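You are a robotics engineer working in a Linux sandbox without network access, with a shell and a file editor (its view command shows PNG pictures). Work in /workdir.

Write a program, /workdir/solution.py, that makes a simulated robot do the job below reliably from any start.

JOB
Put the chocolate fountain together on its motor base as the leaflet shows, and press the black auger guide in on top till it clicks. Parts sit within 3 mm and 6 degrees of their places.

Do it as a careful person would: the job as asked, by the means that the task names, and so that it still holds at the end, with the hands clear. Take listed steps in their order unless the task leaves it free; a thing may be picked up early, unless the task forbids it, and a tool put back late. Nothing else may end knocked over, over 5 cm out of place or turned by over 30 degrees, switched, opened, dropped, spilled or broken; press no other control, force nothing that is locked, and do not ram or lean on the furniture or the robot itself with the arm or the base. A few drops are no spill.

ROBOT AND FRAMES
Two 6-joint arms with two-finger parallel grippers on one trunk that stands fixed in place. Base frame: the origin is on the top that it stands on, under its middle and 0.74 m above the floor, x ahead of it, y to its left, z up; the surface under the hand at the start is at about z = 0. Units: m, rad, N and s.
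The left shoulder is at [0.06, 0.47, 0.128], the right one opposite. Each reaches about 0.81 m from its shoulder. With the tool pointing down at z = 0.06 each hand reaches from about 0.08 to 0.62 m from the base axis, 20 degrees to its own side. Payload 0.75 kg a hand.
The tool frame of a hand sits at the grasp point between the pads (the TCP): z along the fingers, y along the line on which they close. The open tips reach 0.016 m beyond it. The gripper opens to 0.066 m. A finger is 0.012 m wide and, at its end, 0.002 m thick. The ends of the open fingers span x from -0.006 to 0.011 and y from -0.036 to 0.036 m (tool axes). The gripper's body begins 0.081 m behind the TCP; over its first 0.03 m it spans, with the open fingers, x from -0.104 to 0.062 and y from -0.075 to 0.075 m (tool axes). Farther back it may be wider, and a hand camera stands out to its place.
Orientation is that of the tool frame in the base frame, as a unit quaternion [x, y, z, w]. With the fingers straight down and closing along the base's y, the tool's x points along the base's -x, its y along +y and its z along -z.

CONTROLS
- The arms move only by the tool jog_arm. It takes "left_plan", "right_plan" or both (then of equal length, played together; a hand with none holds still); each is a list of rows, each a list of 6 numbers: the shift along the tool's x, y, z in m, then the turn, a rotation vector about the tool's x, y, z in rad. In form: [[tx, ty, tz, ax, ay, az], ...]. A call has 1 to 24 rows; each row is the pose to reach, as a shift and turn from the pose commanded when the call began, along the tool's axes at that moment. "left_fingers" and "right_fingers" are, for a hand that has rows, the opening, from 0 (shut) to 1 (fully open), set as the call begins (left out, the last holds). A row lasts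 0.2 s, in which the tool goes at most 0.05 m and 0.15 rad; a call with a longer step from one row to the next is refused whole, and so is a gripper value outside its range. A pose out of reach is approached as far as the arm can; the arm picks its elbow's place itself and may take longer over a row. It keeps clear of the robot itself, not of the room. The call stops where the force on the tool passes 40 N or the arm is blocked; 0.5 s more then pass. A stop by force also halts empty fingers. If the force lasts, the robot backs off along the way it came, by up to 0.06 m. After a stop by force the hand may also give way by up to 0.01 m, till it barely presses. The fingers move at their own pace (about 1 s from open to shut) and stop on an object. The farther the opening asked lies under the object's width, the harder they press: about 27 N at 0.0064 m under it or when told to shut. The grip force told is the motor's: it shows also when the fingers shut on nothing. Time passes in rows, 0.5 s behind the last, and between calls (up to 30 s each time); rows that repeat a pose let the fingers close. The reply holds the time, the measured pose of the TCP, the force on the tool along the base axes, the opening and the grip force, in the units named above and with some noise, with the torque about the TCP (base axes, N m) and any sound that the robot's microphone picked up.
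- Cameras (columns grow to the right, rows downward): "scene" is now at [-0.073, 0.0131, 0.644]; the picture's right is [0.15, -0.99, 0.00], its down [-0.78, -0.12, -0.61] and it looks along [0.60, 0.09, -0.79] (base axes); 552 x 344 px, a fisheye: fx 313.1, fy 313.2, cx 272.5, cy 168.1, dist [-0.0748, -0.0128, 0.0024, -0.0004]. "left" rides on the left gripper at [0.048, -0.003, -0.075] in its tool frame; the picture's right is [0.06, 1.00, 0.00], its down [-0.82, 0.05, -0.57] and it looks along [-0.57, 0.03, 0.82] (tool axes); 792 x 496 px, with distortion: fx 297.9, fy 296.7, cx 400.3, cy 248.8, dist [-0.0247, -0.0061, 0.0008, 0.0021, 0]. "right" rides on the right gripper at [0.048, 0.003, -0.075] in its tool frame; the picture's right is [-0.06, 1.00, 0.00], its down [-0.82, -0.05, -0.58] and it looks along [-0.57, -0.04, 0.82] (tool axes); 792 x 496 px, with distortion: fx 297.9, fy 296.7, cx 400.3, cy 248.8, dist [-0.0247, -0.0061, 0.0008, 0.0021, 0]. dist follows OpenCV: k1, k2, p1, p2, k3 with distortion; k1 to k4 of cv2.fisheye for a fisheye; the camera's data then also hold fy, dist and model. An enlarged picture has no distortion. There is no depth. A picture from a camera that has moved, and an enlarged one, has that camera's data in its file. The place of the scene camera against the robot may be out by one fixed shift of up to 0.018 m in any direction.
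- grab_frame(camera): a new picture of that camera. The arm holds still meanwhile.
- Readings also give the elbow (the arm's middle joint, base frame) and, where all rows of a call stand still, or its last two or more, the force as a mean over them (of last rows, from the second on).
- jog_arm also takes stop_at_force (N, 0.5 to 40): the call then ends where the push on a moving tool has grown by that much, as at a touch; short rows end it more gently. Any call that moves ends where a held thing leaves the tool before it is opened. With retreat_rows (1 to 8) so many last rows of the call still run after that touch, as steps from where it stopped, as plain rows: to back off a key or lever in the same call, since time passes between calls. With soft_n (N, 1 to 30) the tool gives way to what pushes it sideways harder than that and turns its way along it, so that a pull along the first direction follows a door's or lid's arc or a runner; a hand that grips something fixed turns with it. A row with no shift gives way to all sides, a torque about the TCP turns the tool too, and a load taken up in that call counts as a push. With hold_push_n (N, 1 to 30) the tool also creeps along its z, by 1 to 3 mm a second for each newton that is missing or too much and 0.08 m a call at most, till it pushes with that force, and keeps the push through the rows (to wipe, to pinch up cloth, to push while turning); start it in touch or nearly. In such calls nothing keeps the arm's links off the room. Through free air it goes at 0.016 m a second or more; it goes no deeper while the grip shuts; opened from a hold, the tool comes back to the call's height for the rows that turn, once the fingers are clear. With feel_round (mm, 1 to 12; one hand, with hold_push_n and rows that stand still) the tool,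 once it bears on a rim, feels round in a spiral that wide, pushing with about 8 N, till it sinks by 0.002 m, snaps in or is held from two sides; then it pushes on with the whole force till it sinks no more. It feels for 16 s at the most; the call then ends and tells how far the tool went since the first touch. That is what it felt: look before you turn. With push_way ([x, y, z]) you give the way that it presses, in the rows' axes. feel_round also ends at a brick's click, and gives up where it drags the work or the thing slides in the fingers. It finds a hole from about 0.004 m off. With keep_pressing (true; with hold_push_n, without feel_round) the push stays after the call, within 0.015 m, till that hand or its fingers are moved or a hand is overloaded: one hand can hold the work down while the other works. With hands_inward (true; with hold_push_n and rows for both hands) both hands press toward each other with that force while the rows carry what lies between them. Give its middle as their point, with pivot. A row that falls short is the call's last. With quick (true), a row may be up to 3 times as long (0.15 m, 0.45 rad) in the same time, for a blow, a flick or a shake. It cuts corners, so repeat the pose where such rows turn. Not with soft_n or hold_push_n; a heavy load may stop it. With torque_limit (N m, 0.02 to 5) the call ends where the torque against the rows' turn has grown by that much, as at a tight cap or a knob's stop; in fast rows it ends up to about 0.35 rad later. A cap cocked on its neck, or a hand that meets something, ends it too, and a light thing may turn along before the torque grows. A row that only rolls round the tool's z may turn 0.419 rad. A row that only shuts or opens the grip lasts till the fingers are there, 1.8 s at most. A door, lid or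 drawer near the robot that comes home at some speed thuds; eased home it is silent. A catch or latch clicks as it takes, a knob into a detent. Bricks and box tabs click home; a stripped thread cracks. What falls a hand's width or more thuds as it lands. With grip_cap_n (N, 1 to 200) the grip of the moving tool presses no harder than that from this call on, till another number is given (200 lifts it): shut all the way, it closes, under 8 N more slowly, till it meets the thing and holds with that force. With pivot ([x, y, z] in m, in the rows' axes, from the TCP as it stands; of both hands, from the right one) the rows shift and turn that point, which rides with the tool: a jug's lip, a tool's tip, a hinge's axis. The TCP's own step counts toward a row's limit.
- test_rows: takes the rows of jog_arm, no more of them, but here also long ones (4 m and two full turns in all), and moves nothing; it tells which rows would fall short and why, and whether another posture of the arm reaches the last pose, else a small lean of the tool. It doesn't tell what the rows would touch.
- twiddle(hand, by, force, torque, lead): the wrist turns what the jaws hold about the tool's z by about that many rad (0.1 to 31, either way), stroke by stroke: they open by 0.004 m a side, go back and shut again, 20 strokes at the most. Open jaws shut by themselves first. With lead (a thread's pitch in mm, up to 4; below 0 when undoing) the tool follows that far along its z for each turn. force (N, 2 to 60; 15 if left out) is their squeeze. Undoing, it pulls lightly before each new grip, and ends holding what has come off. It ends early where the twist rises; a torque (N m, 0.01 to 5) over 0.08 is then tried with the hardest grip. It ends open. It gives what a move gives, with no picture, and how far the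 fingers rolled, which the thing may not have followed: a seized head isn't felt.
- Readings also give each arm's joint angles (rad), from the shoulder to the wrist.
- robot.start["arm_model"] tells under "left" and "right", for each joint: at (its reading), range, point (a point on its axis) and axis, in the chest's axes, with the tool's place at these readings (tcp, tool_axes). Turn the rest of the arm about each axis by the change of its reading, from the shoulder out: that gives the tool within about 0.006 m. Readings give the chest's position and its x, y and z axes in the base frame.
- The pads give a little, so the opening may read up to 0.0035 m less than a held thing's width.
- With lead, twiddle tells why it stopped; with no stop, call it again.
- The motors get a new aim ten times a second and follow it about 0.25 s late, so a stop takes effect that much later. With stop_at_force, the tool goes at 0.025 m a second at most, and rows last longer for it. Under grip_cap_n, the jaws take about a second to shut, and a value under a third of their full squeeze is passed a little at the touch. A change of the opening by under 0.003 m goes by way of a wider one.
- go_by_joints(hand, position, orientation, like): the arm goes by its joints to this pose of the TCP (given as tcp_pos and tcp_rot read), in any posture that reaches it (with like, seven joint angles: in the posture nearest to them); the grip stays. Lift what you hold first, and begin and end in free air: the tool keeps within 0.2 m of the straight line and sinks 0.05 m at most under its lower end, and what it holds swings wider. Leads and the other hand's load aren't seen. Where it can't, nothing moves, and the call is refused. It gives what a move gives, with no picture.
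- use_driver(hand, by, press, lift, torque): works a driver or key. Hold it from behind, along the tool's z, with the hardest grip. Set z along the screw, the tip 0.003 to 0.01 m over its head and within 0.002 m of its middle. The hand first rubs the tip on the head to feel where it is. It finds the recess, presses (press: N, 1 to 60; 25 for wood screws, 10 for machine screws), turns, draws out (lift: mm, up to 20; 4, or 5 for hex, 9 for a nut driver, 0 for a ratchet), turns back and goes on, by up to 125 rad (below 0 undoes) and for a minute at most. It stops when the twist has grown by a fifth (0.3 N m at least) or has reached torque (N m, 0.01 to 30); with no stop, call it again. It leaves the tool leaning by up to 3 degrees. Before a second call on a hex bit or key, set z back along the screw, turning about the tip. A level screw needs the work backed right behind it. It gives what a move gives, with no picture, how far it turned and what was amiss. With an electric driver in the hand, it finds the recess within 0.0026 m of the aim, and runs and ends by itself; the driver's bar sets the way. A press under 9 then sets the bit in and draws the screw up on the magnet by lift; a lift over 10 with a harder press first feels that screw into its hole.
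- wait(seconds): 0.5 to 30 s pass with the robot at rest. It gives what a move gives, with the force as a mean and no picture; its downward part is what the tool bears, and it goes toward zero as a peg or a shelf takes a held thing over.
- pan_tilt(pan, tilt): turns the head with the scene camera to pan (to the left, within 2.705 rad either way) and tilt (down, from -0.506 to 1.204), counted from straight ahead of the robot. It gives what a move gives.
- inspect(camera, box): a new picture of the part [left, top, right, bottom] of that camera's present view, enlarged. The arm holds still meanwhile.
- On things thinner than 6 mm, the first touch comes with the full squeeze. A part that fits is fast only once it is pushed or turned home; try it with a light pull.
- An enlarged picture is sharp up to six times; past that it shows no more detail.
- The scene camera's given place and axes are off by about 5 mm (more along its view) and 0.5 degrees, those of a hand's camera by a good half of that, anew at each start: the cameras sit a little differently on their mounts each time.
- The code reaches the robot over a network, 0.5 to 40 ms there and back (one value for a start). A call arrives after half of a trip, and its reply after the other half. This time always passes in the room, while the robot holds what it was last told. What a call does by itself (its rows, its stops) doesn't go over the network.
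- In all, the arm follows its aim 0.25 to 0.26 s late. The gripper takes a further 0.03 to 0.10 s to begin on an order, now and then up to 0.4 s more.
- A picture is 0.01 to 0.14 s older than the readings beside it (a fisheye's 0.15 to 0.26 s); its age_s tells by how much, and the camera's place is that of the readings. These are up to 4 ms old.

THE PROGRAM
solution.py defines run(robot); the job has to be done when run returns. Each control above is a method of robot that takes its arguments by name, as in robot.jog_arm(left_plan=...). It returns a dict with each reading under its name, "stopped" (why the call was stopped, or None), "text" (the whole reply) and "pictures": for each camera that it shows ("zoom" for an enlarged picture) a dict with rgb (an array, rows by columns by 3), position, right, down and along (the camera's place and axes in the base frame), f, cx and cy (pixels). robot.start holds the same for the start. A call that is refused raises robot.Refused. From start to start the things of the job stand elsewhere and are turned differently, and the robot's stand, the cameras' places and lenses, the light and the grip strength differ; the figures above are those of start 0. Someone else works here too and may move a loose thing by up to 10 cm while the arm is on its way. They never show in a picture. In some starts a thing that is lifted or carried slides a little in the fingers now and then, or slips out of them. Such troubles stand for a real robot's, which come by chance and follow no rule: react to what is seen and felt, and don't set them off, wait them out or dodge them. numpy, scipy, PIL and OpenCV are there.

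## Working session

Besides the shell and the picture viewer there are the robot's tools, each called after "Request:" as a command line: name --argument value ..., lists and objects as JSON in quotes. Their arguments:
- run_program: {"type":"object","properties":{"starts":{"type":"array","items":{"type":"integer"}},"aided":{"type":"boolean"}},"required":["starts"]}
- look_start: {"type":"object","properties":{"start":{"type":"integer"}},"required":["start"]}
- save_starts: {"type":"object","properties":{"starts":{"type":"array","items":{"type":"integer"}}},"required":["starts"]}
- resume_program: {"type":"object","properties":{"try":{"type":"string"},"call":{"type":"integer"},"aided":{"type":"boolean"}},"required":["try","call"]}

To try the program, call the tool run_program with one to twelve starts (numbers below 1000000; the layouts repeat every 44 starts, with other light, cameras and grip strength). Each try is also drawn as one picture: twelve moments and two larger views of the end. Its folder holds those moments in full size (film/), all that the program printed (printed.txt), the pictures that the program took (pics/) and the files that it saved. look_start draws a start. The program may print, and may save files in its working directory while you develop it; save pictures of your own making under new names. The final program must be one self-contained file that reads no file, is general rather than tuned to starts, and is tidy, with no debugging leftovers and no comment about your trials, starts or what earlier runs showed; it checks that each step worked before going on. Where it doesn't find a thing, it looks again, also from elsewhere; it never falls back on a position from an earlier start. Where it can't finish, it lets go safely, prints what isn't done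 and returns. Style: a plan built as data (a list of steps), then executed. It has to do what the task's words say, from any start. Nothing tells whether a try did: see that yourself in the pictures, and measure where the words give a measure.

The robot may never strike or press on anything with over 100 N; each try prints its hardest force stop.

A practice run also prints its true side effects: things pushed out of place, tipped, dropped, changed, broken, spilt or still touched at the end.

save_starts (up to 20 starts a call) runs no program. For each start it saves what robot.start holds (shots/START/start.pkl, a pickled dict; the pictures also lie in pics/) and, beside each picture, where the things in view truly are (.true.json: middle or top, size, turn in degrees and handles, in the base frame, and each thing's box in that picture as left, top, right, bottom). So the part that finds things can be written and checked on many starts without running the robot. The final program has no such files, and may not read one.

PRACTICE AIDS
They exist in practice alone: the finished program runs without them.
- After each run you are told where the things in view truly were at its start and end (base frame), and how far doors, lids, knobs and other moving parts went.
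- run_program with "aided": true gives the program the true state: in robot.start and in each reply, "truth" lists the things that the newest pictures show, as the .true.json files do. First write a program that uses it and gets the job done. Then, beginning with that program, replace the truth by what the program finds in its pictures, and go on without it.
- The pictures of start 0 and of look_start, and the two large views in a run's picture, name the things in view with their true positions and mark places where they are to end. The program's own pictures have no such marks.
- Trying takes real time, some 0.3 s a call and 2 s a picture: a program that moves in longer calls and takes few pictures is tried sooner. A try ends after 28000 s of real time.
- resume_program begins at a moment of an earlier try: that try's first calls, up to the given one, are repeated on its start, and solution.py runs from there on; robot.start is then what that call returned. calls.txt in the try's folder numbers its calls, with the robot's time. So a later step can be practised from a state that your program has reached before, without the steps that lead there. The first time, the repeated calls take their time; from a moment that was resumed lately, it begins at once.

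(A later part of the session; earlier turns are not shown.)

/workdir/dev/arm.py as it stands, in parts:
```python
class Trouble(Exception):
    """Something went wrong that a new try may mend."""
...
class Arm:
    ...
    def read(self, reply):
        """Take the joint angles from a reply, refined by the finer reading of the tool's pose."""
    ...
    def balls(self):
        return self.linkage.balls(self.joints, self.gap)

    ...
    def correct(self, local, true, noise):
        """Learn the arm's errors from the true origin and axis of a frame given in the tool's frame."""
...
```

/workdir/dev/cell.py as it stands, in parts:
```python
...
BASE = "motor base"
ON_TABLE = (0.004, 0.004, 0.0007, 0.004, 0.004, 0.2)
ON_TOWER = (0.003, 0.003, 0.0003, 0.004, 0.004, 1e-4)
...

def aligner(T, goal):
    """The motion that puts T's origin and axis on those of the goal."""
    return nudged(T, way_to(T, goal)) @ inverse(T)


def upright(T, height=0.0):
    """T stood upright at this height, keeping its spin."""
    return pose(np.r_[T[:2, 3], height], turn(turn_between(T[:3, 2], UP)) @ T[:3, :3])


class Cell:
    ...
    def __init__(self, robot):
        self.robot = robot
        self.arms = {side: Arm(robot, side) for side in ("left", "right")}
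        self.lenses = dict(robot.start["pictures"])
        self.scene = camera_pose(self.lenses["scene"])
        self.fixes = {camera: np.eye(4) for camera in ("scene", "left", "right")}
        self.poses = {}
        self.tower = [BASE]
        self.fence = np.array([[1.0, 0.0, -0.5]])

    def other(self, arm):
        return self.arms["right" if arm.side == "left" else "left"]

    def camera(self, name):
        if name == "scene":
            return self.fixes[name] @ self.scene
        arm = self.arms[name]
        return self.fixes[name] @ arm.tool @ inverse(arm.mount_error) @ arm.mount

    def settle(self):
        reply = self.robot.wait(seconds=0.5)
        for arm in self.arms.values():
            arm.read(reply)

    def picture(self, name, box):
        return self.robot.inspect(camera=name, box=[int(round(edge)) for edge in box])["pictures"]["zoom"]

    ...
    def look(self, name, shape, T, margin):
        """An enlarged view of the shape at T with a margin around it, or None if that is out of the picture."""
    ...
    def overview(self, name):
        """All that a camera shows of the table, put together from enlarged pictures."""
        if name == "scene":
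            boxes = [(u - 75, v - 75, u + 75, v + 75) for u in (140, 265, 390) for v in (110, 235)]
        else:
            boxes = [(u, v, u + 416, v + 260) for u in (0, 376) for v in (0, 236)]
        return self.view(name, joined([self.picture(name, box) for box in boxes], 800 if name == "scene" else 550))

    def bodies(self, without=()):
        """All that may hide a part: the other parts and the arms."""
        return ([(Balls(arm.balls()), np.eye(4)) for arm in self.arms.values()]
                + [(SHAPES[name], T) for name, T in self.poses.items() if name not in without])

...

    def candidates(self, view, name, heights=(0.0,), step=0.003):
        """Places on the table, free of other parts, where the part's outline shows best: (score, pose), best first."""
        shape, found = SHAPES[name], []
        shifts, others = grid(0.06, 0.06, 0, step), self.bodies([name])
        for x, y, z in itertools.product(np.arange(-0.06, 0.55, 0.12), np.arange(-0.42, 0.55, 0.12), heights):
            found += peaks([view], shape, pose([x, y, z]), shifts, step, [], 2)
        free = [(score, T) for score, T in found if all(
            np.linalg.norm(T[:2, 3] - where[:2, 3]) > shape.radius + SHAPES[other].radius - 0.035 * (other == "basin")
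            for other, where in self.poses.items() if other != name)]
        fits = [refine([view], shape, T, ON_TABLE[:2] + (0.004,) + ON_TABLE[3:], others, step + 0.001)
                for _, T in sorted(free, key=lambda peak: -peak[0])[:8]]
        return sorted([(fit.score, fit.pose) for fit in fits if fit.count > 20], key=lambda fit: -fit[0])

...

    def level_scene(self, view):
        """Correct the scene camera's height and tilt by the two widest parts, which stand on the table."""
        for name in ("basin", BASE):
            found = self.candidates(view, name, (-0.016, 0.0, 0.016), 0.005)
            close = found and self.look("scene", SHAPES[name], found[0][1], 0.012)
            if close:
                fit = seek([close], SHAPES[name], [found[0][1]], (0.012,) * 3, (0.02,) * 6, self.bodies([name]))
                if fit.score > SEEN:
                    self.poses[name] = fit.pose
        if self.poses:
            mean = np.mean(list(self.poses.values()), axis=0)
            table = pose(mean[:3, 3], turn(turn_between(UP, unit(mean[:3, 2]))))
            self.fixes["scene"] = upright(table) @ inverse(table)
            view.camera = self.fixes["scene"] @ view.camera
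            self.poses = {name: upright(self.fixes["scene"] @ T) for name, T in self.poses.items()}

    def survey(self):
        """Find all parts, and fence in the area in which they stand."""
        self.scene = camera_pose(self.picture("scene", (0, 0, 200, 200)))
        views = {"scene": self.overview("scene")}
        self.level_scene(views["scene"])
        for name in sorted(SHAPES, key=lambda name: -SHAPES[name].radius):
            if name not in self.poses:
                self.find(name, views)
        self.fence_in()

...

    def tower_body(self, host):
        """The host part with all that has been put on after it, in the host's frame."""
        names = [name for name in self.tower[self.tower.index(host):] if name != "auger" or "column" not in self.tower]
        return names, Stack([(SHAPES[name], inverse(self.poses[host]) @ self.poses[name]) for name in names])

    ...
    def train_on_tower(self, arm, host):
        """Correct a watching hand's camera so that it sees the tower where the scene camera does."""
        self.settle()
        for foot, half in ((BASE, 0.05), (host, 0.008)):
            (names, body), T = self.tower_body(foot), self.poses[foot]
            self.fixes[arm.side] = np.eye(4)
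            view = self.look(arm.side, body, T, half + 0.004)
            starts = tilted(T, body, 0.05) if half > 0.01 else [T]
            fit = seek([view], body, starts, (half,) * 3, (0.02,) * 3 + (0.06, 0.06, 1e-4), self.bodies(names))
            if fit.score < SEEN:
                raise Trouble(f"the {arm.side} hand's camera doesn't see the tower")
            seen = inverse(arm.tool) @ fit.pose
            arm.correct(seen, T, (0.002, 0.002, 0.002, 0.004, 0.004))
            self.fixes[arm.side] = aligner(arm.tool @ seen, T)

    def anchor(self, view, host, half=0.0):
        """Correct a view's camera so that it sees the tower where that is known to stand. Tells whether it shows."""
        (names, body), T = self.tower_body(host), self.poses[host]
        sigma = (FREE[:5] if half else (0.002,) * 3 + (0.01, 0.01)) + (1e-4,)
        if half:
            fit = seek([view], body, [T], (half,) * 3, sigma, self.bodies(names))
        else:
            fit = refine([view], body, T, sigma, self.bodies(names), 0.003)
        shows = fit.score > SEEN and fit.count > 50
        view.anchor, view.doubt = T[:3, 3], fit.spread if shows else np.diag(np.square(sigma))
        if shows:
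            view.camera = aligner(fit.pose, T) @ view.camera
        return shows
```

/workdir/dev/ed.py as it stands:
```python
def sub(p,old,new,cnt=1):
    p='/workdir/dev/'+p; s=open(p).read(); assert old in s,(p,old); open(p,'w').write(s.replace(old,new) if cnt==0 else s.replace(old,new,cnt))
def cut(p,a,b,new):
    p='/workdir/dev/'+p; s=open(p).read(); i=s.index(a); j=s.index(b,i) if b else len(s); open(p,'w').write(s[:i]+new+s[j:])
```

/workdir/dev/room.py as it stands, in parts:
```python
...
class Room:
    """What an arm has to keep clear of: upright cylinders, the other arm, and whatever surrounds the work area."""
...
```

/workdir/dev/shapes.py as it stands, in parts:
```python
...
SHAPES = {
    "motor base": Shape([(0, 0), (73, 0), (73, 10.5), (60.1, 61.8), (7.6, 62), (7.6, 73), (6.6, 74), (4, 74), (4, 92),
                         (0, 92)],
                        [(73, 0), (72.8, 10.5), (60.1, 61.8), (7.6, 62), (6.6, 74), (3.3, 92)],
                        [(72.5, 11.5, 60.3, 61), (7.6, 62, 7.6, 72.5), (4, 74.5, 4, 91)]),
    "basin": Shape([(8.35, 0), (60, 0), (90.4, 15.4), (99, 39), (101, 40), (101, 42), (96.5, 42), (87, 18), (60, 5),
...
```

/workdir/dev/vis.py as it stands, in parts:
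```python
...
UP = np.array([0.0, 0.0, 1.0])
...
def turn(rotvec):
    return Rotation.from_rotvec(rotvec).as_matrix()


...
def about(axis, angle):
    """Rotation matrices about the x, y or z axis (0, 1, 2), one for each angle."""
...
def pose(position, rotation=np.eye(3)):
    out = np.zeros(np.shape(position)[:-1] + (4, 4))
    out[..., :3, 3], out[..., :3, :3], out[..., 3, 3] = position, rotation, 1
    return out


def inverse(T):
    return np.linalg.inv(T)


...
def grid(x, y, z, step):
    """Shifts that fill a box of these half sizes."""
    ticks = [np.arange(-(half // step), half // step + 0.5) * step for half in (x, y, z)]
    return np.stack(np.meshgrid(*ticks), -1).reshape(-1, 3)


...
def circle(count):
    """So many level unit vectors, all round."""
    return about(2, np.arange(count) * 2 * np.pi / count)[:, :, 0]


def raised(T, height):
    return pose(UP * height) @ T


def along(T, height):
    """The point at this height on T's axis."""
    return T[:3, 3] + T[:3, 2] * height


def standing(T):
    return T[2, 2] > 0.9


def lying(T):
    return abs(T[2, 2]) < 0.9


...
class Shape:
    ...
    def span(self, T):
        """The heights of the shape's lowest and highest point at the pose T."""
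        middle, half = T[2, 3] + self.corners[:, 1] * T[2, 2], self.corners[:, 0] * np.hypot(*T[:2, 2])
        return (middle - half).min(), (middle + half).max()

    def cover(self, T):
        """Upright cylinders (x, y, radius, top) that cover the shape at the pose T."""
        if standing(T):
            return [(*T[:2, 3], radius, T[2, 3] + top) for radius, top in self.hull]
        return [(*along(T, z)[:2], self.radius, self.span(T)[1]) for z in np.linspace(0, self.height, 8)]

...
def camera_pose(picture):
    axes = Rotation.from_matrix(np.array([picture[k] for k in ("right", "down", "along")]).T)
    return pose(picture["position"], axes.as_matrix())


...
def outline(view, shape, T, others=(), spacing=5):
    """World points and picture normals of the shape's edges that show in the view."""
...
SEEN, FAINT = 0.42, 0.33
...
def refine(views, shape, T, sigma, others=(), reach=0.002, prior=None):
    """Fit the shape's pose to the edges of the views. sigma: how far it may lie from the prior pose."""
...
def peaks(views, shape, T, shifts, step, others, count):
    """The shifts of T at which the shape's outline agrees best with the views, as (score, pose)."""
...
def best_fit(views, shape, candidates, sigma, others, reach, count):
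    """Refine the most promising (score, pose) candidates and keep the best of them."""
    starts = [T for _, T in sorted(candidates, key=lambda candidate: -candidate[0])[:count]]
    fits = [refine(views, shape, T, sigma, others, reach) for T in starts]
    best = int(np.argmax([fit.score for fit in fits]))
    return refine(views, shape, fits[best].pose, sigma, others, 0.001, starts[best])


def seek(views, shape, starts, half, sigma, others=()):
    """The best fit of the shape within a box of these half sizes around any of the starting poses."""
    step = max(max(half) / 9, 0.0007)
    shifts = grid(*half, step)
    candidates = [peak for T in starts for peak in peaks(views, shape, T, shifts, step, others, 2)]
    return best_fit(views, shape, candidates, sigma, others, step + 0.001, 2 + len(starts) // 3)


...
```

```bash
cd /workdir/dev; python3 - <<'E'
exec(open('ed.py').read())
cut('cell.py','ON_TABLE = ','def aligner','''STAND = "auger stand"
STANDING = (0.004, 0.004, 0.002, 0.004, 0.004, 0.2)
FALLEN = (0.005, 0.005, 0.003, 0.06, 0.06, 0.06)
ON_TOWER = (0.003, 0.003, 0.0003, 0.004, 0.004, 1e-4)


def spun(T, shape):
    """T with each of the spins about its axis that the shape has to be tried at."""
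    return [T @ pose(np.zeros(3), about(2, spin)) for spin in shape.spins]


def tilted(T, shape, angle, sides=6):
    """T itself and T tilted by this angle to so many sides, about the shape's middle."""
    middle = UP * shape.height / 2
    return [T] + [T @ pose(middle, turn(axis * angle)) @ pose(-middle) for axis in circle(sides)]


def swayed(T, camera):
    """T as it would seem to stand if the camera were turned by a few degrees to any side."""
    return [camera @ pose(np.zeros(3), turn(axis * 0.045 * ring)) @ inverse(camera) @ T
            for ring in range(4) for axis in circle(max(6 * ring, 1))]


def fallen(shape):
    """The poses in which the shape can lie on the table, with its middle above the origin."""
    turns = [R for tilt in shape.falls for R in about(2, np.arange(48 if tilt < 3 else 1) * np.pi / 24) @ about(1, tilt)]
    poses = [pose(-R[:, 2] * shape.height / 2, R) for R in turns]
    return [raised(T, -shape.span(T)[0]) for T in poses]


''')
cut('cell.py','    def candidates(self','    def level_scene','''    def candidates(self, view, name, starts, step=0.003):
        """The fits of the part that show best when the starts are moved over the free table, best first."""
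        shape, found = SHAPES[name], []
        shifts, others = grid(0.06, 0.06, 0, step), self.bodies([name])
        for x, y, T in itertools.product(np.arange(-0.06, 0.55, 0.12), np.arange(-0.42, 0.55, 0.12), starts):
            found += peaks([view], shape, pose([x, y, 0]) @ T, shifts, step, [], 2)
        taken = self.covers([name, "basin" * ("basin" in self.tower), STAND * (name == "auger")])
        free = [(score, T) for score, T in found if (np.linalg.norm(along(T, shape.height / 2)[:2] - taken[:, :2], axis=1)
                                                    > taken[:, 2] + 0.6 * shape.radius).all()]
        fits = [refine([view], shape, T, np.maximum(STANDING if standing(T) else FALLEN, 0.004), others, step + 0.001)
                for _, T in sorted(free, key=lambda peak: -peak[0])[:8 + len(starts) // 2]]
        return sorted([fit for fit in fits if fit.count > 20], key=lambda fit: -fit.score)

    def confirm(self, name, camera, T, half):
        """Look closely for a part that should rest near T, and note its pose if it is there.

        Tells whether it is, or None if that can't be seen."""
        shape, others = SHAPES[name], self.bodies([name])
        view = self.look(camera, shape, T, half + 0.005)
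        if view is None or len(outline(view, shape, T, others)[0]) < 40:
            return None
        fits = []
        for end in tilted(T, shape, np.pi, int(lying(T) or np.pi in shape.falls)):
            sigma = FALLEN if lying(T) else STANDING
            fits.append(seek([view], shape, spun(end, shape), (half, half, 0), sigma, others))
        fit = max(fits, key=lambda fit: fit.score)
        if fit.score > SEEN:
            self.poses[name] = upright(fit.pose, shape.span(T)[0]) if standing(fit.pose) else fit.pose
        return fit.score > SEEN

    def find(self, name, camera, view, falls):
        """Search an overview for a part that stands on the table or, with falls, may have fallen over."""
        shape = SHAPES[name]
        if name == "auger" and STAND in self.poses:
            if self.confirm(name, camera, raised(self.poses[STAND], SHAPES[STAND].height), 0.005):
                return True
        fits = self.candidates(view, name, [np.eye(4)] + (fallen(shape) if falls else []))
        middles = [along(fit.pose, shape.height / 2) for fit in fits]
        rivals = [fit.score for fit, middle in zip(fits, middles)
                  if np.linalg.norm(middle - middles[0]) > 0.02 + shape.height / 2]
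        if not fits or fits[0].score < max([SEEN] + rivals) + 0.08:
            return False
        T = fits[0].pose
        return self.confirm(name, camera, upright(T) if standing(T) else T, 0.008 + 0.008 * lying(T))

    def search(self, names, camera, falls):
        """Search the table with one camera for those of the parts whose places aren't known."""
        view = self.overview(camera)
        if not self.poses and camera == "scene":
            self.level_scene(view)
        for name in sorted(names, key=lambda name: -SHAPES[name].radius):
            if name not in self.poses:
                self.find(name, camera, view, falls)
        self.fence_in()

''')
sub('cell.py','''            found = self.candidates(view, name, (-0.016, 0.0, 0.016), 0.005)
            close = found and self.look("scene", SHAPES[name], found[0][1], 0.012)
            if close:
                fit = seek([close], SHAPES[name], [found[0][1]], (0.012,) * 3, (0.02,) * 6, self.bodies([name]))''','''            found = self.candidates(view, name, [pose(UP * height) for height in (-0.016, 0.0, 0.016)], 0.005)
            close = found and self.look("scene", SHAPES[name], found[0].pose, 0.012)
            if close:
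                fit = seek([close], SHAPES[name], [found[0].pose], (0.012,) * 3, (0.02,) * 6, self.bodies([name]))''')
cut('cell.py','    def survey(self):','    def tower_body','''    def turn_head(self):
        self.robot.pan_tilt(pan=0.0, tilt=1.0)
        self.scene = camera_pose(self.picture("scene", (0, 0, 200, 200)))

    def covers(self, without=()):
        """Upright cylinders (x, y, radius, top) that cover the parts."""
        return np.array([cylinder for name, T in self.poses.items() if name not in without
                         for cylinder in SHAPES[name].cover(T)]).reshape(-1, 4)

    def top_near(self, cylinders, without=()):
        """The height of the tallest part that reaches into any of the cylinders."""
        own, others = np.array(cylinders)[:, None], self.covers(without)
        near = np.linalg.norm(own[..., :2] - others[:, :2], axis=2) < own[..., 2] + others[:, 2]
        return others[near.any(0), 3].max(initial=0.0)

    def fence_in(self):
        """Widen the work area to take in all parts."""
        self.ground += [(x, y) + rim[:2] * radius for x, y, radius, _ in self.covers() for rim in circle(16)]
        if self.ground:
            self.fence = ConvexHull(self.ground).equations

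    def room(self, arm, without=(), extra=(), other=None):
        """The room for an arm's moves, leaving out the parts named. other: the other arm's joints, if it is to move."""
        cylinders = [(*self.scene[:2, 3], 0.04, 0.8), (*self.scene[:2, 3], 0.06, 0.04), *extra, *self.covers(without)]
        for x, y, _ in (each.nominal.shoulder for each in self.arms.values()):
            cylinders += [(x, y, 0.115, 0.025), (x, y, 0.08, 0.085), (x, y, 0.05, 0.16)]
        partner = self.other(arm)
        return Room(cylinders, self.fence, partner.balls() if other is None else partner.linkage.balls(other, 0.05))

''')
sub('cell.py','''        self.fence = np.array([[1.0, 0.0, -0.5]])
''','''        self.ground, self.fence = [], np.array([[1.0, 0.0, -0.5]])
''')
cut('cell.py','        self.settle()\n        for foot, half in','    def anchor','''        self.settle()
        self.fixes[arm.side] = fix = np.eye(4)
        for foot, margin, half in ((BASE, 0.06, 0.018), (host, 0.012, 0.008)):
            (names, body), T = self.tower_body(foot), self.poses[foot]
            view = self.look(arm.side, body, T, margin)
            starts = swayed(T, self.camera(arm.side)) if half > 0.01 else [T]
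            fit = seek([view], body, starts, (half,) * 3, (0.02,) * 3 + (0.06, 0.06, 1e-4), self.bodies(names))
            if fit.score < SEEN:
                raise Trouble(f"the {arm.side} hand's camera doesn't see the tower")
            self.fixes[arm.side] = fix = aligner(fit.pose, T) @ fix
        seen = inverse(fix @ arm.tool) @ T
        arm.correct(seen, T, (0.002, 0.002, 0.002, 0.004, 0.004))
        self.fixes[arm.side] = aligner(arm.tool @ seen, T)

''')
sub('vis.py','''    """The best fit of the shape within a box of these half sizes around any of the starting poses."""
''','''    """The best fit of the shape within a box of these half sizes around any of the starting poses."""
    views = [view for view in views if view is not None]
''')
sub('vis.py','''    starts = [T for _, T in sorted(candidates, key=lambda candidate: -candidate[0])[:count]]
''','''    starts = [T for _, T in sorted(candidates, key=lambda candidate: -candidate[0])[:count]]
''')
E
grep -n "ON_TABLE" *.py | grep -v old
```

```text
(no output)
```

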